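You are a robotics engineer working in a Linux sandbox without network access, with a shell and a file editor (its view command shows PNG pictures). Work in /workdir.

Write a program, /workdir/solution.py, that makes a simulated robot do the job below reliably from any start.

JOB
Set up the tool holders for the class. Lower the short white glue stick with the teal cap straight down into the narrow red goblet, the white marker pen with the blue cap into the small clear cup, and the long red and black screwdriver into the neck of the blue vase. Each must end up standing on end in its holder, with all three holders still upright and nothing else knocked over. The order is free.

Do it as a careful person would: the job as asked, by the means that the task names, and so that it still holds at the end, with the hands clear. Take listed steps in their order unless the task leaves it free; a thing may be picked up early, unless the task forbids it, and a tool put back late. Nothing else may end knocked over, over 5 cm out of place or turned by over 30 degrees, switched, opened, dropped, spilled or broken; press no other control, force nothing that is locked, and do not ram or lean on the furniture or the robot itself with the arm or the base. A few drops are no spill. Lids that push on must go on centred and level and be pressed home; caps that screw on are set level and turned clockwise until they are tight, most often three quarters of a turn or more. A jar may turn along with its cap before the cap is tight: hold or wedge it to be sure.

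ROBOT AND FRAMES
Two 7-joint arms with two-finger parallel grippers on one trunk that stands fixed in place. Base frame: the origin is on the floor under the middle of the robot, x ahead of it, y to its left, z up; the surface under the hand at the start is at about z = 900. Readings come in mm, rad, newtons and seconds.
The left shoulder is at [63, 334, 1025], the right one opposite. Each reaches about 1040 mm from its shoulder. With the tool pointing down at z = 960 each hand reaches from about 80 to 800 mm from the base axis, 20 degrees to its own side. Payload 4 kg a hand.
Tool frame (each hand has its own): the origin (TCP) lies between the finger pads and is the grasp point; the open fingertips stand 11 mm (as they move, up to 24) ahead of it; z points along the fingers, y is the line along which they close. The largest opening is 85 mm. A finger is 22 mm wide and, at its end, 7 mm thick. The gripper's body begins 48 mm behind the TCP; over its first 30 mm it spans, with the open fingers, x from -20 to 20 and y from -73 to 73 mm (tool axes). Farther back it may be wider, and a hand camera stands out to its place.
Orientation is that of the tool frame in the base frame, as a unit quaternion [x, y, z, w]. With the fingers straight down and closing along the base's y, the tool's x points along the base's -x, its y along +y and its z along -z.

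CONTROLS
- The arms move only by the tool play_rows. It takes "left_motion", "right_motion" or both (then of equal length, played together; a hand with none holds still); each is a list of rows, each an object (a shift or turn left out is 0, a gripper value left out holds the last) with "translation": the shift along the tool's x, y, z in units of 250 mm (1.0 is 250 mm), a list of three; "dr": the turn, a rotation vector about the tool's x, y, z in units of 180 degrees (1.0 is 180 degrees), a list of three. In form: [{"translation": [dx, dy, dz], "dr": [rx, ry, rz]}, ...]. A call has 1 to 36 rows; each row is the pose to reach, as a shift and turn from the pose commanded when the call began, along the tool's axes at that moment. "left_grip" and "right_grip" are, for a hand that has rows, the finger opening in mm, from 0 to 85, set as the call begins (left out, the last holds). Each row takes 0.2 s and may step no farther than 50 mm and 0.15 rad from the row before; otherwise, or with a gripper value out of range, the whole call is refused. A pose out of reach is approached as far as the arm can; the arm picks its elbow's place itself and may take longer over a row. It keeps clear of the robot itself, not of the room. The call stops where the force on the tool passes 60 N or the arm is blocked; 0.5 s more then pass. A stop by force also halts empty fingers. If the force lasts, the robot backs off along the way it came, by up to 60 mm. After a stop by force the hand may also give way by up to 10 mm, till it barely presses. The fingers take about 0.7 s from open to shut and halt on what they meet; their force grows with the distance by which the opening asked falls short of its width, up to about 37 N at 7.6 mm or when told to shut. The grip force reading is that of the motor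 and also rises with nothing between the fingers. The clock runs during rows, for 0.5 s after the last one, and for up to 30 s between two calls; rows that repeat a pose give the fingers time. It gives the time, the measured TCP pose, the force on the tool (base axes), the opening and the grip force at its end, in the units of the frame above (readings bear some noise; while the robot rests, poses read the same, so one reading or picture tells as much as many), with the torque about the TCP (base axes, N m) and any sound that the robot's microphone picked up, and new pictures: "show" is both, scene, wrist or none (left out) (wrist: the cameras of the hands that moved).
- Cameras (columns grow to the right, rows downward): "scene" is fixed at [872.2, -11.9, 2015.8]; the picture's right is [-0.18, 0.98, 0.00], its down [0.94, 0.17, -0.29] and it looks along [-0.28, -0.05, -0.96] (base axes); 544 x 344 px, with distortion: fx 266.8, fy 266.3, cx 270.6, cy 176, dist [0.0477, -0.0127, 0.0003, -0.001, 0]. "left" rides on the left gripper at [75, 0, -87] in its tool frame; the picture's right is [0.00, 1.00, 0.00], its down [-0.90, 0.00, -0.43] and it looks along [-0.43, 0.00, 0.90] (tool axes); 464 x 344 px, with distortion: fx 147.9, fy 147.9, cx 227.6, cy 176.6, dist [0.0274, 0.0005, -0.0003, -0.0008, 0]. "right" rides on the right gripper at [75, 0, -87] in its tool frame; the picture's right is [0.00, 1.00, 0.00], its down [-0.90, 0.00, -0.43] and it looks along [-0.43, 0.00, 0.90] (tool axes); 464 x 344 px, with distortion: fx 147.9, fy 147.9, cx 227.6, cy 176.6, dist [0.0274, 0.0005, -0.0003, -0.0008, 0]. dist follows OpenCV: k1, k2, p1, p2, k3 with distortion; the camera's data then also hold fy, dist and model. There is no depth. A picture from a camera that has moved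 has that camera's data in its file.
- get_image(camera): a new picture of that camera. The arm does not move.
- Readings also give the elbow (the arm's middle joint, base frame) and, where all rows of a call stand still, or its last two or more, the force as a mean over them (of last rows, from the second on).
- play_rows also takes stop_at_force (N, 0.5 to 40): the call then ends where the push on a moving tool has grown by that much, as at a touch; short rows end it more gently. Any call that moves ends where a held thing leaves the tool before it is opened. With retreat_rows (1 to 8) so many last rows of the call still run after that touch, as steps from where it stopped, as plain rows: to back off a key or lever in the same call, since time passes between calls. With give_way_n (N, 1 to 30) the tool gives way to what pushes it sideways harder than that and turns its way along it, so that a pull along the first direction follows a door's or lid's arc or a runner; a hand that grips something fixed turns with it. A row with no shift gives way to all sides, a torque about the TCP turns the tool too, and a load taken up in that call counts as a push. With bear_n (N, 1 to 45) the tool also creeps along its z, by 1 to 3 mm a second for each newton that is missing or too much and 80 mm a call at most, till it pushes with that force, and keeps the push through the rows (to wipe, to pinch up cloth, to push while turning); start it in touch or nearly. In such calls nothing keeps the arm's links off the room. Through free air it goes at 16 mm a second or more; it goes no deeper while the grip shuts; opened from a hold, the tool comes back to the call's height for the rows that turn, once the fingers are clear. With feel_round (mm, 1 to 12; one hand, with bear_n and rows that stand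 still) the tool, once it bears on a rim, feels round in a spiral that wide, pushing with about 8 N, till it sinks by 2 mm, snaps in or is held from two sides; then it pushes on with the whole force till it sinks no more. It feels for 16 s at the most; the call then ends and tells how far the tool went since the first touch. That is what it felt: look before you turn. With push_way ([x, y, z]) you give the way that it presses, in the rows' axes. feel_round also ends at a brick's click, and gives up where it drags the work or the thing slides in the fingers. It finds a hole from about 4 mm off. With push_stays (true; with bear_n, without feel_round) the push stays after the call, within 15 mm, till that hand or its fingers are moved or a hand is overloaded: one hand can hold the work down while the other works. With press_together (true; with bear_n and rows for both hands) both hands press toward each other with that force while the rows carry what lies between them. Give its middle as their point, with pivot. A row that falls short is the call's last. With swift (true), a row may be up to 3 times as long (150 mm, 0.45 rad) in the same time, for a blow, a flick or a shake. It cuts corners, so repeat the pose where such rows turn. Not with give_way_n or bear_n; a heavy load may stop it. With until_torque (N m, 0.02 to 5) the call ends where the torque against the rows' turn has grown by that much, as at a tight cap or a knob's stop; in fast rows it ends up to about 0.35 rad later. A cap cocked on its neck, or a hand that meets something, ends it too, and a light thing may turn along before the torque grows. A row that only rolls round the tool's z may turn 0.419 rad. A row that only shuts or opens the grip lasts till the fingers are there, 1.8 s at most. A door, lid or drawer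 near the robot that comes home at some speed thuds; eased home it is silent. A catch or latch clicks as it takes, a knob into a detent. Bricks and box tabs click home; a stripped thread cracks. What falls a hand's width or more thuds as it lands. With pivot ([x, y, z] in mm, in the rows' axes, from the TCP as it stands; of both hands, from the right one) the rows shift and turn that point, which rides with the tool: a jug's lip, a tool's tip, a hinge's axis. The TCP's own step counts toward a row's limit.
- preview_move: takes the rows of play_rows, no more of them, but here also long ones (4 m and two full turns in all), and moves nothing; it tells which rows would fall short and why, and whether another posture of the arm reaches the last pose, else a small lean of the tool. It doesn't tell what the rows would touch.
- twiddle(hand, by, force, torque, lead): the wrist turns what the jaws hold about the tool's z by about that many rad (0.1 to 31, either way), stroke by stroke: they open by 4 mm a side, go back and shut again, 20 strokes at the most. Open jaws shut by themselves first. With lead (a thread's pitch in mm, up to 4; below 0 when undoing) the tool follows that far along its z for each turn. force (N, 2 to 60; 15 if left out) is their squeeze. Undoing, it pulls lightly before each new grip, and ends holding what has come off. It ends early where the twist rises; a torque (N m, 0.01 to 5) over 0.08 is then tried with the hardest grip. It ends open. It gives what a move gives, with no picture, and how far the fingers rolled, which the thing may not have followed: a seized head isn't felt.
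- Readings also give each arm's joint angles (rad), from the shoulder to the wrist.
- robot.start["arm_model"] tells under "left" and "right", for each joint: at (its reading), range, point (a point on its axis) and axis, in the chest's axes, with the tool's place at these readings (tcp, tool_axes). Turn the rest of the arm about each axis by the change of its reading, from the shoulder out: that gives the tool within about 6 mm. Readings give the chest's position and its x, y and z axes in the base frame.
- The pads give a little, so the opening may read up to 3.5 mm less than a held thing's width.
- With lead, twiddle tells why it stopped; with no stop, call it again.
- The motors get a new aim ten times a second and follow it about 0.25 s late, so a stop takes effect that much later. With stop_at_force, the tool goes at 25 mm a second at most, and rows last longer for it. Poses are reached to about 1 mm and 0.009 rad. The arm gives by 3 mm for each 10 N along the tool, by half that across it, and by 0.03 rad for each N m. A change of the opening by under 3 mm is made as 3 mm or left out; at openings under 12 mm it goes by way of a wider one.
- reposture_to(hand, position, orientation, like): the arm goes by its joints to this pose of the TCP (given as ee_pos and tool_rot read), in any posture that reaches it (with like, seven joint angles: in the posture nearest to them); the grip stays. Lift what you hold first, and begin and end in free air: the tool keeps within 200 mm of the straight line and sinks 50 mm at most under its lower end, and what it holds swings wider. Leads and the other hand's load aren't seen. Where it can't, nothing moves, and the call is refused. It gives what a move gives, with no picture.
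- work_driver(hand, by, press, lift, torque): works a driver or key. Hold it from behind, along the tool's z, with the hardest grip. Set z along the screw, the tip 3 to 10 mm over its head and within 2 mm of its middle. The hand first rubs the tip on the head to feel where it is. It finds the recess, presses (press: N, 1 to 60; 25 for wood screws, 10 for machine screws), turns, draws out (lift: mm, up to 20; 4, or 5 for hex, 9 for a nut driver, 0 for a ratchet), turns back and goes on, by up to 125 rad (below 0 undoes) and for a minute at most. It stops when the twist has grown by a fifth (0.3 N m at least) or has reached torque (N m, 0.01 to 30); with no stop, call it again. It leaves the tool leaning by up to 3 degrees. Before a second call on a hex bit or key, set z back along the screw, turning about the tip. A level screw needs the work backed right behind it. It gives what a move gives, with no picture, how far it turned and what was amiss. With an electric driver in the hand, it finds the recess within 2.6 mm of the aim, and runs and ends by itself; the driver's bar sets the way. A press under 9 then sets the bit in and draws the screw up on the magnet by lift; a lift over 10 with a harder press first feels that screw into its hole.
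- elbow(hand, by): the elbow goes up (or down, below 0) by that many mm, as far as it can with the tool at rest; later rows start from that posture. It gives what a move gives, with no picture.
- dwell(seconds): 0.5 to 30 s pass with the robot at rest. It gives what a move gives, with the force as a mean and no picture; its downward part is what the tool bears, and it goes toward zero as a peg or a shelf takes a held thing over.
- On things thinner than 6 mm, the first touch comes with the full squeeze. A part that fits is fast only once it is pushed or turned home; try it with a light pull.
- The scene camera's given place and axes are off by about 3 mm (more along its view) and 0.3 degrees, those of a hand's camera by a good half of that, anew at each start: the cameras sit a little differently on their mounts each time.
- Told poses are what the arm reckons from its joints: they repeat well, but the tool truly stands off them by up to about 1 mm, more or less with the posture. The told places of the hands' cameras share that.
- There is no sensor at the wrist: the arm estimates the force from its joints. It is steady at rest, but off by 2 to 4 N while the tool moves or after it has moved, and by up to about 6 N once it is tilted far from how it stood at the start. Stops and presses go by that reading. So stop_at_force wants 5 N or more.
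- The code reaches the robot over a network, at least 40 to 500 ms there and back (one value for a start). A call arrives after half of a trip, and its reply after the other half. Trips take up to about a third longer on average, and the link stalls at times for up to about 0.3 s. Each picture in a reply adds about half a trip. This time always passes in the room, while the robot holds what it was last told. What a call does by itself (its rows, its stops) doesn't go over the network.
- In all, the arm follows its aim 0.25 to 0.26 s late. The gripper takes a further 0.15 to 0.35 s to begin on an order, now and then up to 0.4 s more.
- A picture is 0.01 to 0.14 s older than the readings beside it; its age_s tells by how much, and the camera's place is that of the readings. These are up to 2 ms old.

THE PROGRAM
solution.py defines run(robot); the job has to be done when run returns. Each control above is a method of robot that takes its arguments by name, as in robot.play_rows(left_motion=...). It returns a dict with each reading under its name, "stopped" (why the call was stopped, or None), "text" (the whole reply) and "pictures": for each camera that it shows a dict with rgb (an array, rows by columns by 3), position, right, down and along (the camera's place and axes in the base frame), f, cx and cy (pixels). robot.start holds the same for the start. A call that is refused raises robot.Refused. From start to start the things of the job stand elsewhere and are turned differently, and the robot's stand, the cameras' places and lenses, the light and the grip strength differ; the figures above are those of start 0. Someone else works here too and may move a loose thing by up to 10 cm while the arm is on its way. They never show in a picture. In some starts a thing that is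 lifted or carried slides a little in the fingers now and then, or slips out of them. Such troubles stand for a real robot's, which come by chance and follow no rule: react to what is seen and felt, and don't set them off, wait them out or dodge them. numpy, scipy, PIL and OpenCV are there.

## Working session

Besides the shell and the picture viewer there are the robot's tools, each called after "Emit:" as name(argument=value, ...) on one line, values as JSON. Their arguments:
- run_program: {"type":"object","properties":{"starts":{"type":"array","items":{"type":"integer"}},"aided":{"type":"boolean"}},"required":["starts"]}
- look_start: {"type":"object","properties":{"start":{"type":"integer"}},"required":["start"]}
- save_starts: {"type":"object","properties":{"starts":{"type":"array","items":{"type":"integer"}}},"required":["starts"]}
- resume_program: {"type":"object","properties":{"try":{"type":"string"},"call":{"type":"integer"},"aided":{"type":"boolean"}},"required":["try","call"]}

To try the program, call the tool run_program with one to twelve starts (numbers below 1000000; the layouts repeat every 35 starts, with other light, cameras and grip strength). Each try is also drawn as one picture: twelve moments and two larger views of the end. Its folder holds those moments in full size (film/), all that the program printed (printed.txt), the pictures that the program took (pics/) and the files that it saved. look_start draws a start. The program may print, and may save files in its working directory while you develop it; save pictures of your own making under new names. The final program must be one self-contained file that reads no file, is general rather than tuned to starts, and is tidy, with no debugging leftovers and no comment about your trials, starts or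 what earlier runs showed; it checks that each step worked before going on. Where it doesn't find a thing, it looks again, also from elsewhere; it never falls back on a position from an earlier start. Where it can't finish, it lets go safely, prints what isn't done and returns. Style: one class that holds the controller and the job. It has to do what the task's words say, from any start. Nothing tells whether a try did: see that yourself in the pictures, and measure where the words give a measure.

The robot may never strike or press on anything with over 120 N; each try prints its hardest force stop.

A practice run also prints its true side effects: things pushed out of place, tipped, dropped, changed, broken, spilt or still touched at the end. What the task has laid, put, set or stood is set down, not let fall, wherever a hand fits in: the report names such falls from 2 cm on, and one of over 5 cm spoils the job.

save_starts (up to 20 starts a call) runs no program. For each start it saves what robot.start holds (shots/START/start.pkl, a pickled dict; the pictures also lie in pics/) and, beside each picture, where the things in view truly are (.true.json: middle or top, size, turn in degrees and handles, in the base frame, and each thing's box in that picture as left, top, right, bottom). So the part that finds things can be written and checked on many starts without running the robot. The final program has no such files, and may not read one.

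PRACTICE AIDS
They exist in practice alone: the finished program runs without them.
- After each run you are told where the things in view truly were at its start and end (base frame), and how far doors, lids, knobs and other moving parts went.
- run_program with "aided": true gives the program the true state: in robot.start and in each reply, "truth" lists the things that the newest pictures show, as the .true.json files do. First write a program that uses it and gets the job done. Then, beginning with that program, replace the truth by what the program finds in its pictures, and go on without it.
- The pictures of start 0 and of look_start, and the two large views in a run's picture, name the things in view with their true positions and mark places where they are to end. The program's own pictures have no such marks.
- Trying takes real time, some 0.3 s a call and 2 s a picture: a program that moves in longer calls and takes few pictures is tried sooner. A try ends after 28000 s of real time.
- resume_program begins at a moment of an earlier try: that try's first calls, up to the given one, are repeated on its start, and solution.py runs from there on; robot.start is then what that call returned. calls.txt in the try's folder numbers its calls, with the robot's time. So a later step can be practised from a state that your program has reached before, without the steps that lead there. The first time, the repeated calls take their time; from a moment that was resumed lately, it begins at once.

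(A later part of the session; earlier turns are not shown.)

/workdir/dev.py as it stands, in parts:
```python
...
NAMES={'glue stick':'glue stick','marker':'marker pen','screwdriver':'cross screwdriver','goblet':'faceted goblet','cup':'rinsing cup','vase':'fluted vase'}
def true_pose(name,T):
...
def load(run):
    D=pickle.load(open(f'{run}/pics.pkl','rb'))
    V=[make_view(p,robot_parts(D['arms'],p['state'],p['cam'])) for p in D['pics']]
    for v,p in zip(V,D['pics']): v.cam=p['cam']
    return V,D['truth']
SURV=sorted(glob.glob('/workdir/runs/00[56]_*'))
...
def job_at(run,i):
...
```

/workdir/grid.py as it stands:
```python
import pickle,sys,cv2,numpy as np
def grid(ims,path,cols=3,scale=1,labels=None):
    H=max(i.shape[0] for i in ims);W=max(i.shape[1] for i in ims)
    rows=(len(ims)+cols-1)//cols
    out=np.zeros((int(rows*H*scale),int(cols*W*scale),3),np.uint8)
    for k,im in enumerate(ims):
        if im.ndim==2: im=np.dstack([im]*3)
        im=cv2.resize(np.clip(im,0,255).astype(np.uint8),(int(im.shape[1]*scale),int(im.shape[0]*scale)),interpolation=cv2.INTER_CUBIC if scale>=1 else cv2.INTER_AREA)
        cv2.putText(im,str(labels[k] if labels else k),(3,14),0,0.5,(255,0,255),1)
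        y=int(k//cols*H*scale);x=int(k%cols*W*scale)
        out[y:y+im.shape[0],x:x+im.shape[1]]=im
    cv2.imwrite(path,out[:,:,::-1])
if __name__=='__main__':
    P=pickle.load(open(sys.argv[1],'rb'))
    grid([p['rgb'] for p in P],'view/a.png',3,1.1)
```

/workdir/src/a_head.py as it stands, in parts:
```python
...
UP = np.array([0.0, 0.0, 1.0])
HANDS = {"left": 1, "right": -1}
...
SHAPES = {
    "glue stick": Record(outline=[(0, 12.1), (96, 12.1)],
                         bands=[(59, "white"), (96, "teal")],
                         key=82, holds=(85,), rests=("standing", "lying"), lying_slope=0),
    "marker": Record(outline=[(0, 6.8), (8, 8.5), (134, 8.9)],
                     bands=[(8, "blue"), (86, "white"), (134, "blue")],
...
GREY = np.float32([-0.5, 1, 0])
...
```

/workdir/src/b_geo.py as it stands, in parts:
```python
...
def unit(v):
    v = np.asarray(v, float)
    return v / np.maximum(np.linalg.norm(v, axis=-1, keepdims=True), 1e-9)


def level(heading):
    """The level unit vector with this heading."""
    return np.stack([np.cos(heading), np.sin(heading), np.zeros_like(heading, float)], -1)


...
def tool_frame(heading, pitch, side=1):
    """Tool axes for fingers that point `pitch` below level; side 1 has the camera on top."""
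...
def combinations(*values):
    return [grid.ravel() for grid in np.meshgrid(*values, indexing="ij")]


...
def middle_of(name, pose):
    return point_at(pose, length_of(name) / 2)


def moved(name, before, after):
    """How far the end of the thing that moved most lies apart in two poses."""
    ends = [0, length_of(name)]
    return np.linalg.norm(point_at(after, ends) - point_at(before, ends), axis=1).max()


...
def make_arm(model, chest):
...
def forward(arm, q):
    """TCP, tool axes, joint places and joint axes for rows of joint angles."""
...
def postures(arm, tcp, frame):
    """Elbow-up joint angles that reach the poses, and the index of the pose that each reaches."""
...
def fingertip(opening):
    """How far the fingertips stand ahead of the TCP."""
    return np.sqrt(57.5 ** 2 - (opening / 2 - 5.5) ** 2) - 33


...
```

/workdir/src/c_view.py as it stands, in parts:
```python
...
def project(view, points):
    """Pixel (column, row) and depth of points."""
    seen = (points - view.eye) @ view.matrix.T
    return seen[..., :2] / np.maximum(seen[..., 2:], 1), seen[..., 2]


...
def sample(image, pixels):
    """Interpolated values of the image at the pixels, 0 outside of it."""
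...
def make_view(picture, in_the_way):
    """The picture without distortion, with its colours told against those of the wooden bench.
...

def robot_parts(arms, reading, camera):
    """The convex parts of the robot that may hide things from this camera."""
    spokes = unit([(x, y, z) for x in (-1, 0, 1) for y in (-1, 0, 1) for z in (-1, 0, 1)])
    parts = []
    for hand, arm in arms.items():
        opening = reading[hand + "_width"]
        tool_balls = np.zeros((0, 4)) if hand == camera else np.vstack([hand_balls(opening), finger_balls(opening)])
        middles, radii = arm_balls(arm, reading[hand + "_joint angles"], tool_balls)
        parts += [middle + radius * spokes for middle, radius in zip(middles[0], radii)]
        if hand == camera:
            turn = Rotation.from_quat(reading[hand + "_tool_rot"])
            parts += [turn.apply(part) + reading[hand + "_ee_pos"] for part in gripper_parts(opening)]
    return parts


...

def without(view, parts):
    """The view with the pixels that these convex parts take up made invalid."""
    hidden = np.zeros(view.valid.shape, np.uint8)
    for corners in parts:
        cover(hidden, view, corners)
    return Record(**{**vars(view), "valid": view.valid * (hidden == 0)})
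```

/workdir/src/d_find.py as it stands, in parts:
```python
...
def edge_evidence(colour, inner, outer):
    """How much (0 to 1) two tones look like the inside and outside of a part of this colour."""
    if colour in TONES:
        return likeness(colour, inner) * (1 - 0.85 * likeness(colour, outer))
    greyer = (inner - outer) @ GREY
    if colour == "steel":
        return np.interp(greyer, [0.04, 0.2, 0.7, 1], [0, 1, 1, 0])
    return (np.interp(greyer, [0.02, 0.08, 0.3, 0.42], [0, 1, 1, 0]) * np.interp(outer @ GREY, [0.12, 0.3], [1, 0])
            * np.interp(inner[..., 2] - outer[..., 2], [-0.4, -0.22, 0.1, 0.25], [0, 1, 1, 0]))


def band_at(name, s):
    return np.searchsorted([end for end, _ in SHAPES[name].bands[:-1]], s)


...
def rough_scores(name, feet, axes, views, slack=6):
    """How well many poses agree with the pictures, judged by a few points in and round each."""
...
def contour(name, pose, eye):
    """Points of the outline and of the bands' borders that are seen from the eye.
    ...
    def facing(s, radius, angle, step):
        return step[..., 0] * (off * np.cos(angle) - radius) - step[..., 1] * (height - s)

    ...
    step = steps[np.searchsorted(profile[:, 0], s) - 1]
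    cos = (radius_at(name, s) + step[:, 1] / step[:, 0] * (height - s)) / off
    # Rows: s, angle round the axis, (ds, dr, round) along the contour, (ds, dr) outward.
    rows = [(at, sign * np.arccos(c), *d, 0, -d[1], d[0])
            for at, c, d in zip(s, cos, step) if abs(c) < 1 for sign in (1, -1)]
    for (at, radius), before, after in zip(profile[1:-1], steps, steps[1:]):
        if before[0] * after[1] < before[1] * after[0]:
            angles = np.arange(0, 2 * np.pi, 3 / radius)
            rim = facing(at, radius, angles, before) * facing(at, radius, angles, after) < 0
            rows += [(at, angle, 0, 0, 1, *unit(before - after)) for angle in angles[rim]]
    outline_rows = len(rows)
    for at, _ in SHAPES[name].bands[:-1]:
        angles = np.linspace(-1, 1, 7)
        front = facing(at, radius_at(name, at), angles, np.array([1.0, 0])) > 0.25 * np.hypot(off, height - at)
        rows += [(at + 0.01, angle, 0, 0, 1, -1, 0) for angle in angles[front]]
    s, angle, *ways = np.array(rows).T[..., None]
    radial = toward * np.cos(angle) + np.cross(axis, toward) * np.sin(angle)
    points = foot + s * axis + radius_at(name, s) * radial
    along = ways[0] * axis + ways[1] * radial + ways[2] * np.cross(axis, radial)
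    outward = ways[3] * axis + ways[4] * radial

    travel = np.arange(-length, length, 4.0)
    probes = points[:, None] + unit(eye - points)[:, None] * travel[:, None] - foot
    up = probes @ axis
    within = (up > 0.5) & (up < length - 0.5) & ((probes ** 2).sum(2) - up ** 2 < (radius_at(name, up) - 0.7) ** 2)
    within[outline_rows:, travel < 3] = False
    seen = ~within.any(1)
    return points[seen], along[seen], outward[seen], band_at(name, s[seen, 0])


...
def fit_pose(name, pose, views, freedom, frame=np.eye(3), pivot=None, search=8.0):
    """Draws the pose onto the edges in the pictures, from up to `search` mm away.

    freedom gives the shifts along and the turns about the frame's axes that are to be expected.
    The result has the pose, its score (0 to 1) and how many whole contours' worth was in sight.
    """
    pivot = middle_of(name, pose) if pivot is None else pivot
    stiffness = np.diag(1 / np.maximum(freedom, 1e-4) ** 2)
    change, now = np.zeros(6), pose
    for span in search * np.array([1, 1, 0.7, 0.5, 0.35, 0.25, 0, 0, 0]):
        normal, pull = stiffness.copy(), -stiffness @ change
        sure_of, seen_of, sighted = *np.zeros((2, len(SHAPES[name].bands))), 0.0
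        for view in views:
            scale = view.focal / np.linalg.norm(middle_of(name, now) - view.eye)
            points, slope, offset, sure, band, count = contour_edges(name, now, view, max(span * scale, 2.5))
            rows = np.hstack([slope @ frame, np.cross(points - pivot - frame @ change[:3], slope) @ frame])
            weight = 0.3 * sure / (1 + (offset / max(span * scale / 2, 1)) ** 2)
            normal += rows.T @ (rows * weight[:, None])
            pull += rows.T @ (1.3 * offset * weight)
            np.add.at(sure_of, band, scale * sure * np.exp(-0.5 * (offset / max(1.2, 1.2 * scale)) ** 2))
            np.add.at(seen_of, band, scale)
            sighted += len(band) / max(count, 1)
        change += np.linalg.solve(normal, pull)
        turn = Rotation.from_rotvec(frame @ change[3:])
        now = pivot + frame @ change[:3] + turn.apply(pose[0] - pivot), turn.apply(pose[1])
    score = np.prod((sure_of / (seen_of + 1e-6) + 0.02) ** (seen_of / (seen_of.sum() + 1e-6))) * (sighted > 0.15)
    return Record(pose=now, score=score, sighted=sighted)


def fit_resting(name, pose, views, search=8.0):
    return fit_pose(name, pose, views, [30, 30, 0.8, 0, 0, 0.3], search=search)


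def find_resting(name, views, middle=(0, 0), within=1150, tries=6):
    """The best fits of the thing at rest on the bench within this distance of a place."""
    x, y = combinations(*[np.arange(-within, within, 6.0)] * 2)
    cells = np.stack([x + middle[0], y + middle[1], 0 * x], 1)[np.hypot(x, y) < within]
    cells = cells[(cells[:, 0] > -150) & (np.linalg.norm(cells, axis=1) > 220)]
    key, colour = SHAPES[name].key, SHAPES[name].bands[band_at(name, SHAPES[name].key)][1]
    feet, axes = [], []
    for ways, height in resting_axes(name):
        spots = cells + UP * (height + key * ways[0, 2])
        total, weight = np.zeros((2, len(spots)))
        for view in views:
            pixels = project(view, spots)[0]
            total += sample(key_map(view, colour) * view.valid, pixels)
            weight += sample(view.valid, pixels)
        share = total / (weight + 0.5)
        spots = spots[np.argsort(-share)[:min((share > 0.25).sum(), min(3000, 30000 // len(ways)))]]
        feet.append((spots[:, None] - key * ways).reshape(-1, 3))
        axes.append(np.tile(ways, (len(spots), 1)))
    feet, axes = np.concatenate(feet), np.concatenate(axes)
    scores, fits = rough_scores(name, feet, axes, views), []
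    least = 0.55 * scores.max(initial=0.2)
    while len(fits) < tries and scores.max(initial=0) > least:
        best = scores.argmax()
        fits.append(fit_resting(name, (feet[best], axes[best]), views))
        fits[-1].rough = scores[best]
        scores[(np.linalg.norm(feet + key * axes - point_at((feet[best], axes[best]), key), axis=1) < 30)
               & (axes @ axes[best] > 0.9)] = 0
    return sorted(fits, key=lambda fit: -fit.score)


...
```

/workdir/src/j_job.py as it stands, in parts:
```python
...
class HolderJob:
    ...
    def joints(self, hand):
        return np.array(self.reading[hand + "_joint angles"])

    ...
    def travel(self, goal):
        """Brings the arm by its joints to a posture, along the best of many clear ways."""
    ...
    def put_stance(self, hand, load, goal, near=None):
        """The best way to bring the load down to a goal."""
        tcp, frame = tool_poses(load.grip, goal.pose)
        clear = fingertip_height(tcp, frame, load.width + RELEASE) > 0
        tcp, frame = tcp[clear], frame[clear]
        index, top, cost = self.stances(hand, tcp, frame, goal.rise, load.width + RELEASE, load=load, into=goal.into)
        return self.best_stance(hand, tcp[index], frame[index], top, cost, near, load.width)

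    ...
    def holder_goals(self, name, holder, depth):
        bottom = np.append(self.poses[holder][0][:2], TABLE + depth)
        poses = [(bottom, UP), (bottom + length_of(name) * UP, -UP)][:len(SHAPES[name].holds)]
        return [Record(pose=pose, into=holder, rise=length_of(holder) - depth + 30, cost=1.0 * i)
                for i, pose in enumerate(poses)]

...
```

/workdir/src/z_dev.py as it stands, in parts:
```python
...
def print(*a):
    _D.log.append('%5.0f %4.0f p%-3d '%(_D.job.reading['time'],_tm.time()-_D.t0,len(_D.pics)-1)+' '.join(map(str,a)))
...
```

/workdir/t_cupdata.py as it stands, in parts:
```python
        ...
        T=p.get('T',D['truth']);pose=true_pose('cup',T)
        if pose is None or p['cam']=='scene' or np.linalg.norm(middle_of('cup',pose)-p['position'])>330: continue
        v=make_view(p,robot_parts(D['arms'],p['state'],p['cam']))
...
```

View /workdir/view/a.png

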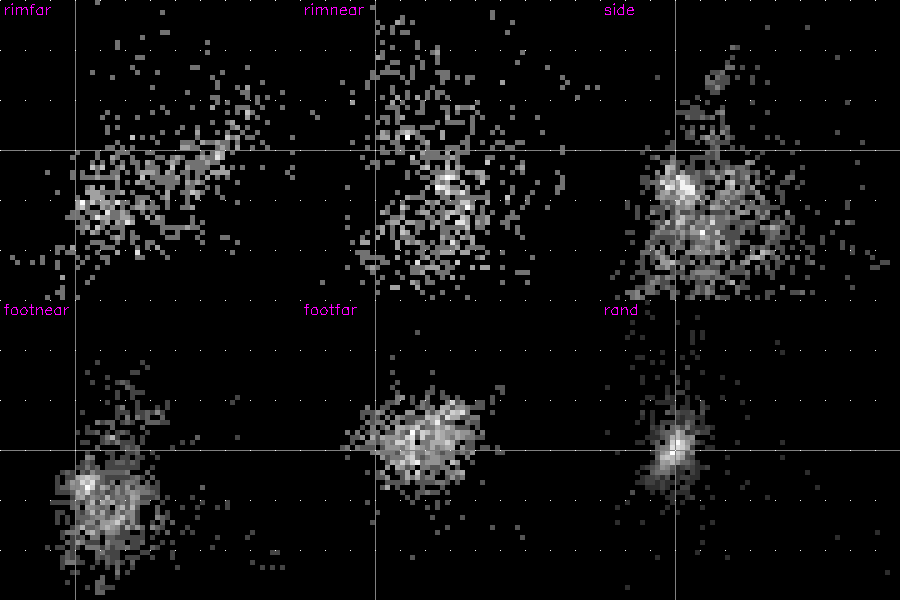

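```bash
cd /workdir && python3 - <<'E'
s=open('/workdir/src/c_view.py').read()
s=s.replace('''def robot_parts(''','''def mount_error(views, tools, opening):
    """How far a hand camera sits off its told place (tool axes), judged by where it sees the finger pads."""
    tip = fingertip(opening)
    corners = np.array([(11, tip - 37.5), (11, tip), (-11, tip), (-11, tip - 37.5)])
    x, z = np.concatenate([np.linspace(*pair, 12)[2:-2] for pair in zip(corners, corners[1:])]).T
    edges = np.concatenate([np.stack([x, 0 * x + side * opening / 2, z], 1) for side in (1, -1)])
    shades = [np.log(view.rgb.mean(2) + 12) for view in views]
    slope = np.mean([np.minimum(np.hypot(cv2.Sobel(shade, -1, 1, 0), cv2.Sobel(shade, -1, 0, 1)), 3)
                     for shade in shades], 0)
    errors = np.stack(combinations(*[np.arange(-7, 7.1, 0.35)] * 3), 1)
    tcp, frame = tools[0]
    return errors[sample(slope, project(views[0], tcp + (edges - errors[:, None]) @ frame.T)[0]).sum(1).argmax()]


def robot_parts(''')
open('/workdir/src/c_view.py','w').write(s)
E
cat > t_cal.py <<'E'
exec(open('dev.py').read())
np.set_printoptions(linewidth=200,suppress=True)
def tp(name,T):
    t=T.get(NAMES[name])
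    if t is None or t['tilt'] or t['foot_top_z'][0]>901: return None
    if name=='screwdriver': u=-level(np.radians(t['yaw']));return np.array(t['centre'])-98.5*u,u
    return true_pose(name,T)
R=[]
for run in sorted(sum([glob.glob(f'runs/{a}*') for a in sys.argv[1:]],[])):
    D=pickle.load(open(run+'/pics.pkl','rb'));V,_=load(run)
    for h in HANDS:
        I=[i for i,p in enumerate(D['pics']) if p['cam']==h]
        tool=lambda i:(np.array(D['pics'][i]['state'][h+'_ee_pos']),Rotation.from_quat(D['pics'][i]['state'][h+'_tool_rot']).as_matrix())
        J=[i for i in I if i<25 and D['pics'][i]['state'][h+'_width']>84]
        e=mount_error([V[i] for i in J],[tool(i) for i in J],85)
        A=np.eye(3)*.01;b=np.zeros(3);n=0
        for i in I:
            v=V[i];F=tool(i)[1];v.eye=v.eye+F@e
            for name in('glue stick','marker','screwdriver','goblet','vase'):
                pose=tp(name,D['pics'][i].get('T',D['truth']))
                if pose is None or np.linalg.norm(middle_of(name,pose)-v.eye)>400: continue
                f=fit_pose(name,pose,[v],[3,3,3,0,0,.01],search=4)
                if f.score<.55 or f.sighted<.7: continue
                d=middle_of(name,f.pose)-middle_of(name,pose);u=unit(middle_of(name,pose)-v.eye);P=np.eye(3)-np.outer(u,u)
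                A+=F.T@P@F;b+=-F.T@P@d;n+=1
        r=np.linalg.solve(A,b);R.append(np.r_[e,r,n]);print(run[5:],h,len(J),e.round(1),'rest',r.round(1),n)
R=np.array(R);print(R.mean(0).round(2),R.std(0).round(2));R=R[R[:,6]>8];print(R.mean(0).round(2),R.std(0).round(2))
E
python3 t_cal.py 005 006 009
```

```text
005_start0 left 6 [-2.5 -1.1  1.4] rest [-0.1 -0.7  0.2] 1
005_start0 right 7 [-0.   1.  -0.4] rest [ 1.7 -0.6  0. ] 5
005_start12 left 1 [-5.3 -1.1  5.9] rest [0. 0. 0.] 0
005_start12 right 10 [1.  1.  0.3] rest [ 3.1 -0.4  0.6] 1
005_start18 left 6 [-3.2  1.7  2.4] rest [ 6.  -0.1 -2.1] 2
005_start18 right 7 [-1.8 -0.4  2.1] rest [ 3.4 -0.2 -1.1] 7
005_start9 left 8 [-1.8 -0.7  2.1] rest [ 2.7 -0.3  0.5] 5
005_start9 right 3 [-0.7 -1.1  2.4] rest [ 0.6 -1.7 -1.4] 2
006_start100 left 6 [-4.6 -0.7  3.1] rest [1.5 2.6 0.8] 1
006_start100 right 7 [-2.8  0.3  0.3] rest [1.2 2.3 0.7] 1
006_start103 left 6 [-1.4 -1.1 -0.4] rest [2.4 2.6 0.9] 1
006_start103 right 7 [-3.2 -0.7  0.3] rest [ 1.3 -0.8  3. ] 4
006_start71 left 3 [-0.7  1.4  3.8] rest [0. 0. 0.] 0
006_start71 right 10 [-3.5 -1.4  0.3] rest [ 0.8 -0.6 -2. ] 3
006_start73 left 6 [-2.5 -0.7 -1.1] rest [1.1 0.1 0.8] 1
006_start73 right 7 [-1.4  0.3 -2.5] rest [ 1.1 -0.3  1.8] 4
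006_start80 left 7 [-2.5  0.3  2.1] rest [0. 0. 0.] 0
006_start80 right 6 [-2.5 -0.4  4.2] rest [4.7 1.6 1.7] 1
006_start84 left 4 [-1.4 -0.7 -1.1] rest [ 1.5  1.7 -0.4] 2
006_start84 right 9 [-2.1 -1.1 -0. ] rest [ 4.7  0.1 -1. ] 4
006_start86 left 4 [-1.8 -0.   1.4] rest [0. 0. 0.] 0
006_start86 right 9 [-2.1 -0.   3.1] rest [1.3 0.3 0.3] 5
006_start87 left 6 [-1.4 -0.4 -2.5] rest [-0.5  1.5  0.2] 1
006_start87 right 7 [-1.8 -0.4  2.4] rest [-0.4  0.3  0.5] 3
006_start96 left 4 [ 1.4  0.3 -0.7] rest [0. 0. 0.] 0
006_start96 right 9 [-1.4 -0.   1. ] rest [-0.4 -1.5 -0.8] 5
006_start97 left 8 [-3.9  0.7  2.1] rest [0.9 1.6 0. ] 2
006_start97 right 3 [-3.2 -1.4  2.1] rest [0. 0. 0.] 0
009_start1 left 7 [-1.8 -0.4  0.7] rest [1.7 1.8 0. ] 1
009_start1 right 16 [-3.2 -2.5 -0. ] rest [ 2.9  0.8 -1.3] 47
009_start2 left 9 [-3.5  2.1  1. ] rest [ 1.8 -0.6 -0.5] 10
009_start2 right 14 [-3.5  0.7 -0. ] rest [ 2.2 -1.5 -1.9] 31
009_start3 left 10 [-1.8 -0.   2.4] rest [0. 0. 0.] 0
009_start3 right 13 [-2.1  1.7 -0.7] rest [ 1.  -0.1 -1.7] 82
[-2.12 -0.11  1.13  1.42  0.24 -0.05  6.82] [ 1.37  1.    1.82  1.57  1.11  1.09 15.95]
[-3.06  0.52  0.09  1.97 -0.34 -1.34 42.5 ] [ 0.57  1.79  0.62  0.71  0.82  0.54 26.31]
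```

```bash
cd /workdir && cat > t1.py <<'E'
exec(open('dev.py').read())
from scipy.optimize import minimize
np.set_printoptions(linewidth=200,suppress=True)
S=[]
for run in sorted(glob.glob('runs/00[569]*')):
    D=pickle.load(open(run+'/pics.pkl','rb'))
    for h in HANDS:
        P=[p for p in D['pics'][:25] if p['cam']==h and p['state'][h+'_width']>84]
        if len(P)<5: continue
        V=[make_view(p,[]) for p in P];sh=[np.log(v.rgb.mean(2)+12) for v in V]
        G=np.mean([np.minimum(np.hypot(cv2.Sobel(s,-1,1,0),cv2.Sobel(s,-1,0,1)),3) for s in sh],0)
        S.append((cv2.GaussianBlur(G,(0,0),0.7),V[0],np.array(P[0]['state'][h+'_ee_pos']),Rotation.from_quat(P[0]['state'][h+'_tool_rot']).as_matrix()))
def edges(m):
    tip,half,w,back=m
    c=np.array([(w,back),(w,tip),(-w,tip),(-w,back)]);x,z=np.concatenate([np.linspace(*p,12)[2:-2] for p in zip(c,c[1:])]).T
    return np.concatenate([np.stack([x,0*x+s*half,z],1) for s in(1,-1)])
E=np.stack(combinations(*[np.arange(-7,7.1,0.5)]*3),1)
def ev(m):
    R=[]
    for G,v,t,F in S:
        sc=sample(G,project(v,t+(edges(m)-E[:,None])@F.T)[0]).mean(1);R.append([*E[sc.argmax()],sc.max()])
    R=np.array(R);print(m,R.mean(0).round(2),R.std(0).round(2))
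for m in((11,42.5,11,-26),(13,42.5,11,-24),(13,43,11,-24),(12,42.5,10,-24),(12,42.5,12,-24),(13,43.5,11,-24),(11,42.5,12,-24)): ev(m)
E
python3 t1.py
```

```text
(11, 42.5, 11, -26) [-2.2  -0.06  0.91  2.14] [1.16 1.1  1.68 0.11]
(13, 42.5, 11, -24) [-2.2  -0.06  2.91  2.14] [1.16 1.1  1.68 0.11]
(13, 43, 11, -24) [-1.37 -0.06  1.72  2.1 ] [1.18 1.1  1.7  0.11]
(12, 42.5, 10, -24) [-2.96 -0.07  1.89  1.77] [1.15 1.07 1.67 0.1 ]
(12, 42.5, 12, -24) [-1.74 -0.04  2.07  2.21] [1.17 1.09 1.69 0.13]
(13, 43.5, 11, -24) [-0.57 -0.06  0.65  2.06] [1.17 1.1  1.69 0.11]
(11, 42.5, 12, -24) [-1.74 -0.04  1.11  2.21] [1.14 1.09 1.59 0.13]
```

```bash
cd /workdir && python3 - <<'E'
s=open('/workdir/src/c_view.py').read()
a=s.index('def mount_error');b=s.index('def robot_parts')
s=s[:a]+'''def mount_error(views):
    """How far a hand camera sits off its told place (tool axes), judged by where it sees the open finger pads."""
    corners = np.array([(12, -24), (12, 12), (-12, 12), (-12, -24)])
    x, z = np.concatenate([np.linspace(*pair, 12)[2:-2] for pair in zip(corners, corners[1:])]).T
    edges = np.concatenate([np.stack([x, 0 * x + y, z], 1) for y in (43.5, -43.5)])
    shades = [np.log(view.rgb.mean(2) + 12) for view in views]
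    slope = np.mean([np.minimum(np.hypot(cv2.Sobel(shade, -1, 1, 0), cv2.Sobel(shade, -1, 0, 1)), 3)
                     for shade in shades], 0)
    errors = np.stack(combinations(*[np.arange(-6, 6.1, 0.3)] * 3), 1)
    tcp, frame = views[0].tool
    pixels = project(views[0], tcp + (edges - errors[:, None]) @ frame.T)[0]
    return errors[sample(cv2.GaussianBlur(slope, (0, 0), 0.7), pixels).sum(1).argmax()]


'''+s[b:]
s=s.replace('''def without(view, parts):''','''def over_wood(view):
    """The view with only the bench's wood, bare or seen through clear plastic, left valid."""
    wooden = (abs(view.tone @ GREY - 0.03) < 0.37) & (abs(view.tone[..., 0]) < 0.22) & (view.tone[..., 2] > -0.9)
    return Record(**{**vars(view), "valid": view.valid * wooden})


def without(view, parts):''')
open('/workdir/src/c_view.py','w').write(s)
s=open('/workdir/src/d_find.py').read()
a=s.index('    return (np.interp(greyer, [0.02, 0.08');b=s.index('def band_at')
s=s[:a]+'''    darker = np.maximum(outer[..., 2] - inner[..., 2], 0)
    return (np.interp(greyer + 0.45 * darker, [0.025, 0.065], [0, 1]) * np.interp(darker, [0.28, 0.45], [1, 0])
            * np.interp(outer @ GREY, [0.15, 0.3], [1, 0]))


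'''+s[b:]
s=s.replace('''            rim = facing(at, radius, angles, before) * facing(at, radius, angles, after) < 0
''','''            rim = (facing(at, radius, angles, before) * facing(at, radius, angles, after) < 0) | is_clear(name)
''')
s=s.replace('''            rows += [(at, angle, 0, 0, 1, *unit(before - after)) for angle in angles[rim]]''','''            outward = (0, 1) if is_clear(name) else unit(before - after)
            rows += [(at, angle, 0, 0, 1, *outward) for angle in angles[rim]]''')
s=s.replace("    seen = ~within.any(1)\n","    seen = ~within.any(1) | is_clear(name)\n")
s=s.replace('''def band_at(''','''def is_clear(name):
    return SHAPES[name].bands[0][1] == "clear"


def band_at(''')
s=s.replace('''    pivot = middle_of(name, pose) if pivot is None else pivot
''','''    pivot = middle_of(name, pose) if pivot is None else pivot
    views = [over_wood(view) for view in views] if is_clear(name) else views
''')
s=s.replace('''    scores, fits = rough_scores(name, feet, axes, views), []''','''    scores, fits = rough_scores(name, feet, axes, map(over_wood, views) if is_clear(name) else views), []''')
open('/workdir/src/d_find.py','w').write(s)
E
cat > t1.py <<'E'
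exec(open('dev.py').read())
obs=pickle.load(open('cupobs.pkl','rb'));rng=np.random.default_rng(0)
out=[]
for v,pose,lab in obs:
    f=fit_resting('cup',pose,[v],6);fl=[]
    for k in range(12):
        p=(pose[0]+level(rng.uniform(0,7))*rng.uniform(25,100),UP);g=fit_resting('cup',p,[v],6)
        if g.sighted>.15 and moved('cup',p,g.pose)<7: fl.append(g.score)
    out.append('%s e%.0f %.2f/%.1f m%.0f f%.2f'%(lab[9:],np.degrees(np.arcsin(unit(v.eye-pose[0])[2])),f.score,f.sighted,moved('cup',pose,f.pose),max(fl+[0])))
print(' | '.join(out))
for run in SURV+sorted(glob.glob('runs/009*')):
    V,T=load(run);V=V[:25];pose=true_pose('cup',T)
    if pose is None: continue
    print(run[5:],*[' '.join('%s%.2f/%.1f'%('*' if moved('cup',pose,f.pose)<12 else '',f.score,f.sighted) for f in find_resting('cup',W)[:3])+' |' for W in(V[:3],V)])
E
python3 t1.py
```

```text
1:9 e85 0.69/1.0 m0 f0.35 | 1:33 e69 0.75/0.9 m1 f0.32 | 1:34 e69 0.74/0.9 m0 f0.37 | 1:35 e66 0.66/0.6 m2 f0.18 | 1:36 e37 0.64/0.4 m3 f0.35 | 1:37 e48 0.66/0.6 m2 f0.27 | 1:38 e48 0.65/0.6 m3 f0.26 | 1:39 e54 0.00/0.0 m6 f0.33 | 1:40 e69 0.67/0.8 m2 f0.25 | 1:41 e69 0.73/1.0 m0 f0.27 | 1:42 e54 0.00/0.0 m6 f0.19 | 1:43 e69 0.66/0.8 m2 f0.38 | 1:44 e69 0.74/1.0 m0 f0.24 | 1:45 e54 0.00/0.0 m7 f0.37 | 2:10 e84 0.68/0.9 m0 f0.22 | 2:34 e70 0.74/1.0 m0 f0.14 | 2:35 e55 0.72/0.6 m2 f0.30 | 2:36 e41 0.63/0.6 m3 f0.23 | 2:38 e45 0.65/0.6 m2 f0.22 | 2:39 e46 0.67/0.6 m1 f0.33 | 2:40 e59 0.80/0.8 m0 f0.29 | 2:41 e70 0.80/1.0 m0 f0.44 | 2:42 e82 0.72/0.6 m1 f0.35 | 2:43 e63 0.72/0.7 m1 f0.33 | 2:44 e61 0.84/0.8 m0 f0.38 | 2:46 e66 0.77/0.8 m1 f0.29 | 2:47 e67 0.60/0.7 m1 f0.25 | 3:12 e79 0.54/0.9 m0 f0.39 | 3:22 e85 0.75/0.8 m1 f0.43 | 3:32 e70 0.74/0.7 m1 f0.36 | 3:33 e70 0.64/0.8 m4 f0.43 | 3:43 e69 0.74/0.7 m1 f0.32 | 3:44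 e70 0.65/0.8 m3 f0.30 | 3:54 e56 0.73/0.8 m0 f0.47 | 3:55 e71 0.60/0.6 m1 f0.37 | 3:56 e75 0.70/0.9 m0 f0.28 | 3:57 e54 0.60/0.6 m2 f0.55 | 3:58 e68 0.74/0.8 m1 f0.28 | 3:59 e68 0.77/0.9 m1 f0.39 | 3:62 e52 0.88/0.2 m0 f0.28 | 3:63 e51 0.85/0.2 m0 f0.15
dir/runs/005_start0 *0.74/2.1 0.74/1.1 0.74/0.6 | *0.79/9.3 0.73/1.8 0.61/2.1 |
dir/runs/005_start12 0.78/0.7 0.73/0.9 0.63/0.7 | 0.75/1.5 *0.72/5.6 0.68/1.1 |
dir/runs/005_start18 *0.74/1.9 0.69/0.4 0.64/1.5 | *0.70/7.3 0.66/0.9 0.54/3.3 |
dir/runs/005_start9 0.87/0.4 0.79/0.3 *0.70/1.8 | 0.82/0.6 0.74/1.1 *0.74/4.6 |
dir/runs/006_start100 0.59/0.9 0.57/0.9 0.56/0.7 | 0.67/0.8 0.64/1.5 0.51/2.3 |
dir/runs/006_start103 *0.73/2.1 0.72/1.1 0.68/0.9 | *0.76/10.0 0.70/3.3 0.69/1.6 |
dir/runs/006_start71 *0.80/2.8 0.75/0.7 *0.68/2.9 | 0.82/3.6 *0.76/6.1 0.62/2.7 |
dir/runs/006_start73 0.84/0.2 0.81/0.4 *0.77/2.4 | 0.80/0.7 *0.76/5.7 0.60/2.3 |
dir/runs/006_start80 *0.78/2.5 0.78/0.6 *0.75/2.5 | 0.80/1.5 *0.77/7.7 0.69/1.3 |
dir/runs/006_start84 *0.88/2.9 0.57/0.9 0.56/0.7 | *0.84/7.7 0.68/2.2 0.64/3.2 |
dir/runs/006_start86 *0.79/2.9 0.78/0.4 0.70/0.6 | *0.76/8.2 0.67/1.8 0.66/2.7 |
dir/runs/006_start87 *0.82/2.7 0.79/0.5 0.67/0.7 | *0.81/7.6 0.79/1.0 0.71/4.1 |
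dir/runs/006_start96 0.83/0.4 0.81/1.6 *0.74/2.8 | 0.73/4.6 *0.69/6.7 0.68/2.6 |
dir/runs/006_start97 0.71/1.2 0.71/0.4 0.57/0.5 | 0.73/2.1 *0.70/5.9 0.60/2.3 |
009_start1 *0.77/2.9 0.67/0.7 0.63/0.6 | *0.79/6.6 0.77/2.7 0.72/1.8 |
009_start2 0.84/0.3 *0.73/2.6 0.66/1.4 | 0.75/1.3 *0.72/7.4 0.65/3.6 |
009_start3 0.83/0.5 *0.82/2.3 0.51/1.5 | *0.74/6.0 0.66/2.6 0.64/2.2 |
```

```bash
cd /workdir && cat > t1.py <<'E'
exec(open('dev.py').read())
ims=[];L=[]
for run in ['006_start96','006_start71','006_start87','006_start100']:
    V,T=load('runs/'+run);pose=true_pose('cup',T)
    F=sorted(find_resting('cup',V),key=lambda f:-(f.score-.35)*f.sighted)
    print(run,pose[0],[(f.pose[0].round()[:2].tolist(),round(f.score,2),round(f.sighted,1)) for f in F[:3]])
    f=[f for f in F if moved('cup',pose,f.pose)>12][0]
    if '100' in run: f=fit_resting('cup',pose,V);print(f.score,f.sighted,rough_scores('cup',pose[0][None],UP[None],map(over_wood,V)),[g.rough for g in F])
    W=sorted(V,key=lambda v:-fit_pose('cup',f.pose,[v],[0]*6).sighted)[:4]
    for v in W:
        im=cv2.resize(v.rgb,None,fx=4,fy=4,interpolation=cv2.INTER_CUBIC).clip(0,255).astype(np.uint8)
        for q in project(v,contour('cup',f.pose,v.eye)[0])[0][::2]: cv2.circle(im,tuple(np.round((q+.5)*4-.5).astype(int)),0,(0,255,0),-1)
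        c=(project(v,middle_of('cup',f.pose))[0]*4).astype(int);im=np.pad(im,((120,120),(140,140),(0,0)))
        ims.append(im[c[1]:c[1]+240,c[0]:c[0]+280]);L.append(run[4:])
grid(ims,'view/a.png',4,1,L)
E
python3 t1.py
```

```text
006_start96 [435. -18. 900.] [([436.0, -18.0], np.float64(0.69), 6.7), ([352.0, -404.0], np.float64(0.73), 4.6), ([800.0, -541.0], np.float64(0.68), 2.6)]
006_start71 [416.  71. 900.] [([415.0, 69.0], np.float64(0.76), 6.1), ([320.0, -394.0], np.float64(0.82), 3.6), ([749.0, -599.0], np.float64(0.61), 3.4)]
006_start87 [461.  -9. 900.] [([461.0, -7.0], np.float64(0.81), 7.6), ([428.0, -473.0], np.float64(0.71), 4.1), ([816.0, -560.0], np.float64(0.63), 2.0)]
006_start100 [452. 211. 900.] [([832.0, -349.0], np.float64(0.48), 5.4), ([833.0, -351.0], np.float64(0.47), 5.0), ([805.0, -480.0], np.float64(0.5), 3.2)]
0.617460880912364 7.974101921470343 [0.55858082] [np.float64(0.6304491758346558), np.float64(0.7679097652435303), np.float64(0.6228052377700806), np.float64(0.6270868182182312), np.float64(0.7818797826766968), np.float64(0.6646357178688049)]
```

View /workdir/view/a.png

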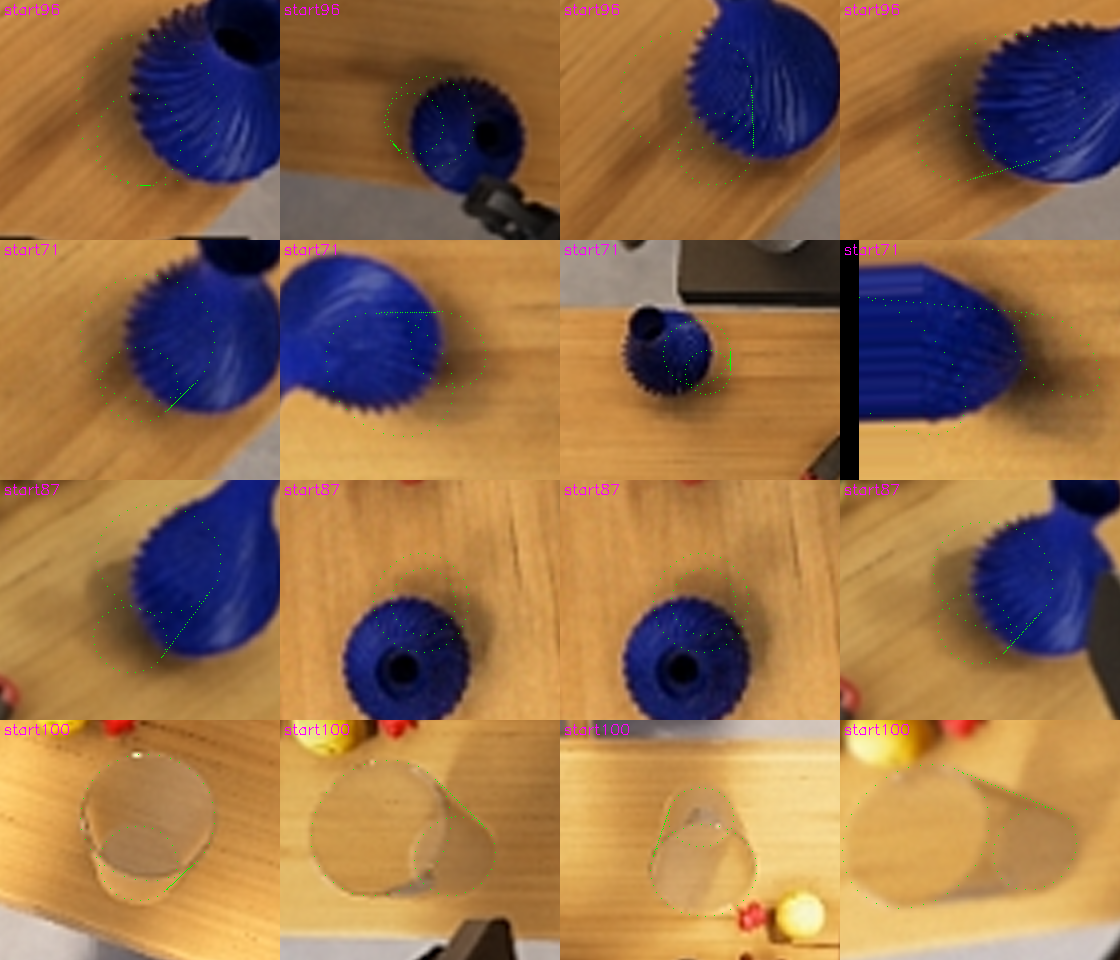

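```bash
cd /workdir && python3 - <<'E'
s=open('/workdir/src/c_view.py').read()
a=s.index('def over_wood');b=s.index('def without')
s=s[:a]+'''def over_wood(view):
    """The view of the bench's wood alone, bare or behind clear plastic, without soft shadows."""
    valid = view.valid * ((abs(view.tone @ GREY - 0.03) < 0.37) & (abs(view.tone) < [0.22, 0.5, 0.9]).all(2))
    around = cv2.GaussianBlur(np.dstack([view.tone * valid[..., None], valid + 1e-3]), (0, 0), 5)
    return Record(**{**vars(view), "valid": valid, "tone": 1.3 * (view.tone - around[..., :3] / around[..., 3:])})


'''+s[b:]
open('/workdir/src/c_view.py','w').write(s)
s=open('/workdir/src/d_find.py').read()
s=s.replace("map(over_wood, views) if is_clear(name) else views), []","views), []")
s=s.replace("    return sorted(fits, key=lambda fit: -fit.score)","    return sorted(fits, key=support, reverse=True)")
s=s.replace('''def fit_resting(''','''def support(fit):
    return (fit.score - 0.35) * np.sqrt(fit.sighted)


def fit_resting(''')
open('/workdir/src/d_find.py','w').write(s)
E
cat > t_cup.py <<'E'
exec(open('dev.py').read())
obs=pickle.load(open('cupobs.pkl','rb'));rng=np.random.default_rng(0)
tr=[];fl=[]
for v,pose,lab in obs:
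    f=fit_resting('cup',pose,[v],6)
    if f.sighted>.15: tr.append(f.score)
    for k in range(12):
        p=(pose[0]+level(rng.uniform(0,7))*rng.uniform(25,100),UP);g=fit_resting('cup',p,[v],6)
        if g.sighted>.15 and moved('cup',p,g.pose)<7: fl.append(g.score)
print(np.percentile(tr,[0,5,50]).round(2),np.percentile(fl,[50,90,99,100]).round(2))
for run in SURV+sorted(glob.glob('runs/009*')):
    V,T=load(run);V=V[:25];pose=true_pose('cup',T)
    if pose is None: continue
    print(run.split('start')[1],*[' '.join('%s%.2f/%.1f'%('*' if moved('cup',pose,f.pose)<12 else '',f.score,f.sighted) for f in find_resting('cup',W)[:2])+' |' for W in(V[:3],V)])
E
python3 t_cup.py
```

```text
[0.45 0.53 0.69] [0.22 0.33 0.49 0.56]
0 *0.70/2.1 0.81/0.6 | *0.74/9.3 *0.69/9.2 |
12 0.75/0.8 0.63/0.8 | *0.69/5.6 0.65/3.7 |
18 *0.72/1.9 0.52/1.7 | *0.70/7.2 0.55/5.1 |
9 *0.72/1.8 0.68/0.9 | *0.74/4.6 0.60/4.7 |
100 0.62/0.9 0.64/0.6 | *0.62/8.0 0.51/5.0 |
103 *0.68/2.1 0.71/0.9 | *0.73/9.9 0.57/2.0 |
71 *0.76/2.8 *0.70/2.9 | *0.72/6.1 0.59/5.1 |
73 *0.74/2.4 0.72/0.4 | *0.73/5.6 *0.62/5.4 |
80 *0.78/2.5 0.63/1.3 | *0.76/7.7 0.47/9.3 |
84 *0.85/2.9 0.63/0.8 | *0.81/7.7 0.52/6.3 |
86 *0.76/2.9 0.63/1.3 | *0.74/8.2 0.53/4.8 |
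87 *0.77/2.7 0.83/0.2 | *0.78/7.6 0.45/9.0 |
96 *0.73/2.8 0.52/1.6 | *0.70/6.7 0.51/4.8 |
97 *0.68/1.9 0.69/0.4 | *0.65/5.9 0.48/7.8 |
1 *0.75/2.9 0.60/1.9 | *0.77/6.6 0.47/8.3 |
2 *0.71/2.6 0.50/1.7 | *0.70/7.5 0.52/7.9 |
3 *0.78/2.3 0.85/0.4 | *0.70/6.0 0.52/10.9 |
```

```bash
cd /workdir
cat > t1.py <<'E'
exec(open('dev.py').read())
np.set_printoptions(linewidth=200,suppress=True)
j,D=job_at('009_start3',37)
def cmd(c,**a): print(np.round(a['position']),np.round(a['like'],2))
j.command=cmd
st=j.put_stance(j.hand,j.load,j.holder_goals('marker','cup',6)[0])
print(j.hand,j.tool()[0],j.joints(j.hand));j.travel(st.top)
print([p['state'][j.hand+'_joint angles'] for p in D['pics'][38:39]])
E
python3 t1.py; grep "plan marker" runs/009_start3/log.txt | cut -c10-150 | head -3
```

```text
right [677.9 -38.7 998.8] [ 0.009  0.651 -0.763  1.531 -2.108 -0.595  2.281]
7 p31   plan marker right hold 28 slant 50 pick h22 p50 c1.5 put h-24 p40 c2.6 cup [392, -43, 1040] cost 5.2
8 p33   plan marker right hold 28 slant 50 pick h22 p50 c1.7 put h-24 p40 c2.7 cup [390, -41, 1040] cost 5.4
7 p35   plan marker right hold 28 slant 50 pick h22 p50 c1.5 put h-24 p40 c2.7 cup [390, -41, 1040] cost 5.2Traceback (most recent call last):
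  File "/workdir/t1.py", line 7, in <module>
    print(j.hand,j.tool()[0],j.joints(j.hand));j.travel(st.top)
                                                        ^^^^^^
AttributeError: 'NoneType' object has no attribute 'top'
```

```bash
cd /workdir && sed -i "s/'cup',6)\[0\]/'cup',6)[1]/" t1.py && python3 t1.py; grep -n "" runs/009_start3/calls.txt | sed -n '88,100p' | cut -d: -f2- | tr '\n' ';'
```

```text
right [677.9 -38.7 998.8] [ 0.009  0.651 -0.763  1.531 -2.108 -0.595  2.281]
[ 628. -171. 1031.] [-0.33  0.52 -0.97  1.6  -2.36 -0.8   2.12]
[ 670.    0. 1175.] [-0.03  0.41 -0.79  1.62 -1.74 -0.37  1.92]
[ 512.  187. 1242.] [ 0.27  0.29 -0.62  1.63 -1.12  0.07  1.71]
[ 323.  214. 1181.] [ 0.58  0.18 -0.45  1.64 -0.5   0.51  1.51]
[ 280.   93. 1123.] [ 0.88  0.07 -0.27  1.66  0.12  0.95  1.3 ]
[ 349.  -62. 1200.] [ 1.18 -0.05 -0.1   1.67  0.73  1.39  1.09]
[ 371.  -32. 1138.] [ 1.33  0.26 -0.    1.62  0.86  1.51  1.21]
[[0.129, 0.412, -0.627, 1.496, -1.709, -0.222, 2.185]]
88 185.1 s get_image;89 187.2 s play_rows;90 188.7 s play_rows;91 191.0 s play_rows;92 192.6 s play_rows;93 194.6 s play_rows;94 194.6 s get_image;95 196.7 s reposture_to;96 199.3 s reposture_to;97 199.4 s get_image;98 201.0 s reposture_to;99 201.0 s get_image;100 203.1 s play_rows;
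```

```bash
cd /workdir && cat src/a_head.py src/b_geo.py > solution.py && cat >> solution.py <<'E'
def run(robot):
    st=robot.start;arms={h:make_arm(st['arm_model'][h],np.array(st['chest position'])) for h in HANDS}
    def go(h,q,tag=''):
        t,f,_,_=forward(arms[h],np.array(q))
        try:
            r=robot.reposture_to(hand=h,position=t[0].tolist(),like=list(map(float,q)),orientation=Rotation.from_matrix(f[0]).as_quat().tolist())
            print(tag,'t%.1f'%r['time'],'q6 %.2f'%q[5],'dev',np.round(np.array(r[h+'_joint angles'])-q,1).tolist());return True
        except robot.Refused as e: print(tag,'REF q6 %.2f'%q[5]);return False
    q,_=postures(arms['left'],np.array([[220,360,1210.]]),tool_frame(np.zeros(1),np.pi/2))
    go('left',q[np.abs(q-st['left_joint angles']).sum(1).argmin()])
    a=np.array([-0.03,0.41,-0.79,1.62,-1.74,-0.37,1.92]);b=np.array([0.88,0.07,-0.27,1.66,0.12,0.95,1.3])
    go('right',a)
    for t in(1/3,.28,.2,.4,.5,2/3):
        if go('right',a+(b-a)*t,'%.2f'%t): go('right',a,' back')
E
```

```text
(no output)
```

Emit:
run_program(starts=[3], aided=true)

```text
start 3: the program ran to its end; ended at 50 s after 14 calls; force stops 0; side effects: none; picture: runs/010_start3/film.png
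truly, at the start (base frame, mm): marker pen middle [728.0, -19.0, 909.0], turned 22.0 degrees; rinsing cup middle [391.0, -45.0, 943.0], turned 179.0 degrees; glue stick middle [738.0, 89.0, 948.0], turned -96.0 degrees; faceted goblet middle [859.0, 11.0, 961.0], turned -82.0 degrees; cross screwdriver middle [410.0, -110.0, 915.0], turned 0.0 degrees; fluted vase middle [376.0, -223.0, 977.0], turned -142.0 degrees; gnome figurine middle [572.0, -155.0, 937.0], turned -105.0 degrees; owl figurine middle [568.0, -101.0, 930.0], turned -80.0 degrees; large printer power switch middle [470.0, 317.0, 926.0], slid to 0.0 (shut 0.0, open 9.0); cracked printed ball middle [538.0, 245.0, 917.0], turned 109.0 degrees; small toad figurine middle [547.0, 206.0, 909.0], turned 26.0 degrees; penguin figurine middle [569.0, -211.0, 927.0], turned -70.0 degrees; cracked beehive figurine middle [610.0, 150.0, 922.0], turned 52.0 degrees; fox figurine middle [567.0, -271.0, 925.0], turned -100.0 degrees; large printer heat button middle [432.0, 381.0, 924.0], slid to -0.0 (shut 0.0, open 2.0); toad figurine middle [614.0, 217.0, 920.0], turned -105.0 degrees
truly, at the end (base frame, mm): marker pen middle [728.0, -19.0, 909.0], turned 22.0 degrees; rinsing cup middle [391.0, -45.0, 943.0], turned 179.0 degrees; glue stick middle [738.0, 89.0, 948.0], turned -96.0 degrees; faceted goblet middle [859.0, 11.0, 961.0], turned -82.0 degrees; cross screwdriver middle [410.0, -110.0, 915.0], turned 0.0 degrees; fluted vase middle [376.0, -223.0, 977.0], turned -142.0 degrees; owl figurine middle [568.0, -101.0, 930.0], turned -80.0 degrees; plywood tile middle [668.0, 95.0, 902.0], turned -90.0 degrees; cracked beehive figurine middle [610.0, 150.0, 922.0], turned 52.0 degrees; gnome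 figurine middle [572.0, -155.0, 937.0], turned -105.0 degrees; olive gnome figurine middle [815.0, 147.0, 939.0], turned -76.0 degrees; printed block middle [747.0, 184.0, 925.0], turned -90.0 degrees; plastic squeegee middle [720.0, 211.0, 946.0], turned -90.0 degrees; toad figurine middle [614.0, 217.0, 920.0], turned -105.0 degrees; penguin figurine middle [569.0, -211.0, 927.0], turned -70.0 degrees; grey build plate middle [730.0, -210.0, 901.0], turned -88.0 degrees
truly, parts that move: large printer power switch slides from 0 (shut) to 9 (open) mm: 0 at the start, 0 to 0 on the way, 0 at the end; large printer heat button slides from 0 (shut) to 2 (open) mm: -0 at the start, -0 to -0 on the way, -0 at the end; model dial turns from -45 (shut) to 45 (open) degrees: 0 at the start, 0 to 0 on the way, 0 at the end; print bed slides from 0 (shut) to 210 (open) mm: 0 at the start, 0 to 0 on the way, 0 at the end; print head slides from -110 (shut) to 115 (open) mm: 0 at the start, 0 to 0 on the way, 0 at the end
 t7.4 q6 1.88 dev [-0.0, -0.0, -0.0, -0.0, -0.0, -0.0, 0.0]
 t14.8 q6 -0.37 dev [0.0, -0.0, 0.0, -0.0, -0.0, 0.0, 0.0]
0.33 t17.5 q6 0.07 dev [-0.0, 0.0, -0.0, 0.0, -0.0, -0.0, 0.0]
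 back t20.2 q6 -0.37 dev [0.0, 0.0, 0.0, 0.0, 0.0, 0.0, 0.0]
0.28 t22.8 q6 -0.00 dev [-0.0, 0.0, -0.0, 0.0, -0.0, -0.0, 0.0]
 back t24.9 q6 -0.37 dev [0.0, -0.0, 0.0, 0.0, -0.0, 0.0, 0.0]
0.20 t26.7 q6 -0.11 dev [-0.0, 0.0, -0.0, -0.0, -0.0, -0.0, 0.0]
 back t28.5 q6 -0.37 dev [-0.0, -0.0, 0.0, 0.0, -0.0, 0.0, 0.0]
0.40 t31.5 q6 0.16 dev [0.0, -0.0, 0.0, -0.0, 0.0, 0.0, -0.0]
 back t34.6 q6 -0.37 dev [0.0, -0.0, 0.0, 0.0, -0.0, 0.0, 0.0]
0.50 t38.0 q6 0.29 dev [0.0, -0.0, 0.0, -0.0, 0.0, 0.0, -0.0]
 back t41.4 q6 -0.37 dev [0.0, -0.0, 0.0, -0.0, -0.0, 0.0, 0.0]
0.67 t45.8 q6 0.51 dev [-0.0, 0.0, -0.0, -0.0, 0.0, -0.0, -0.0]
 back t50.1 q6 -0.37 dev [0.0, -0.0, 0.0, 0.0, -0.0, 0.0, 0.0]
```

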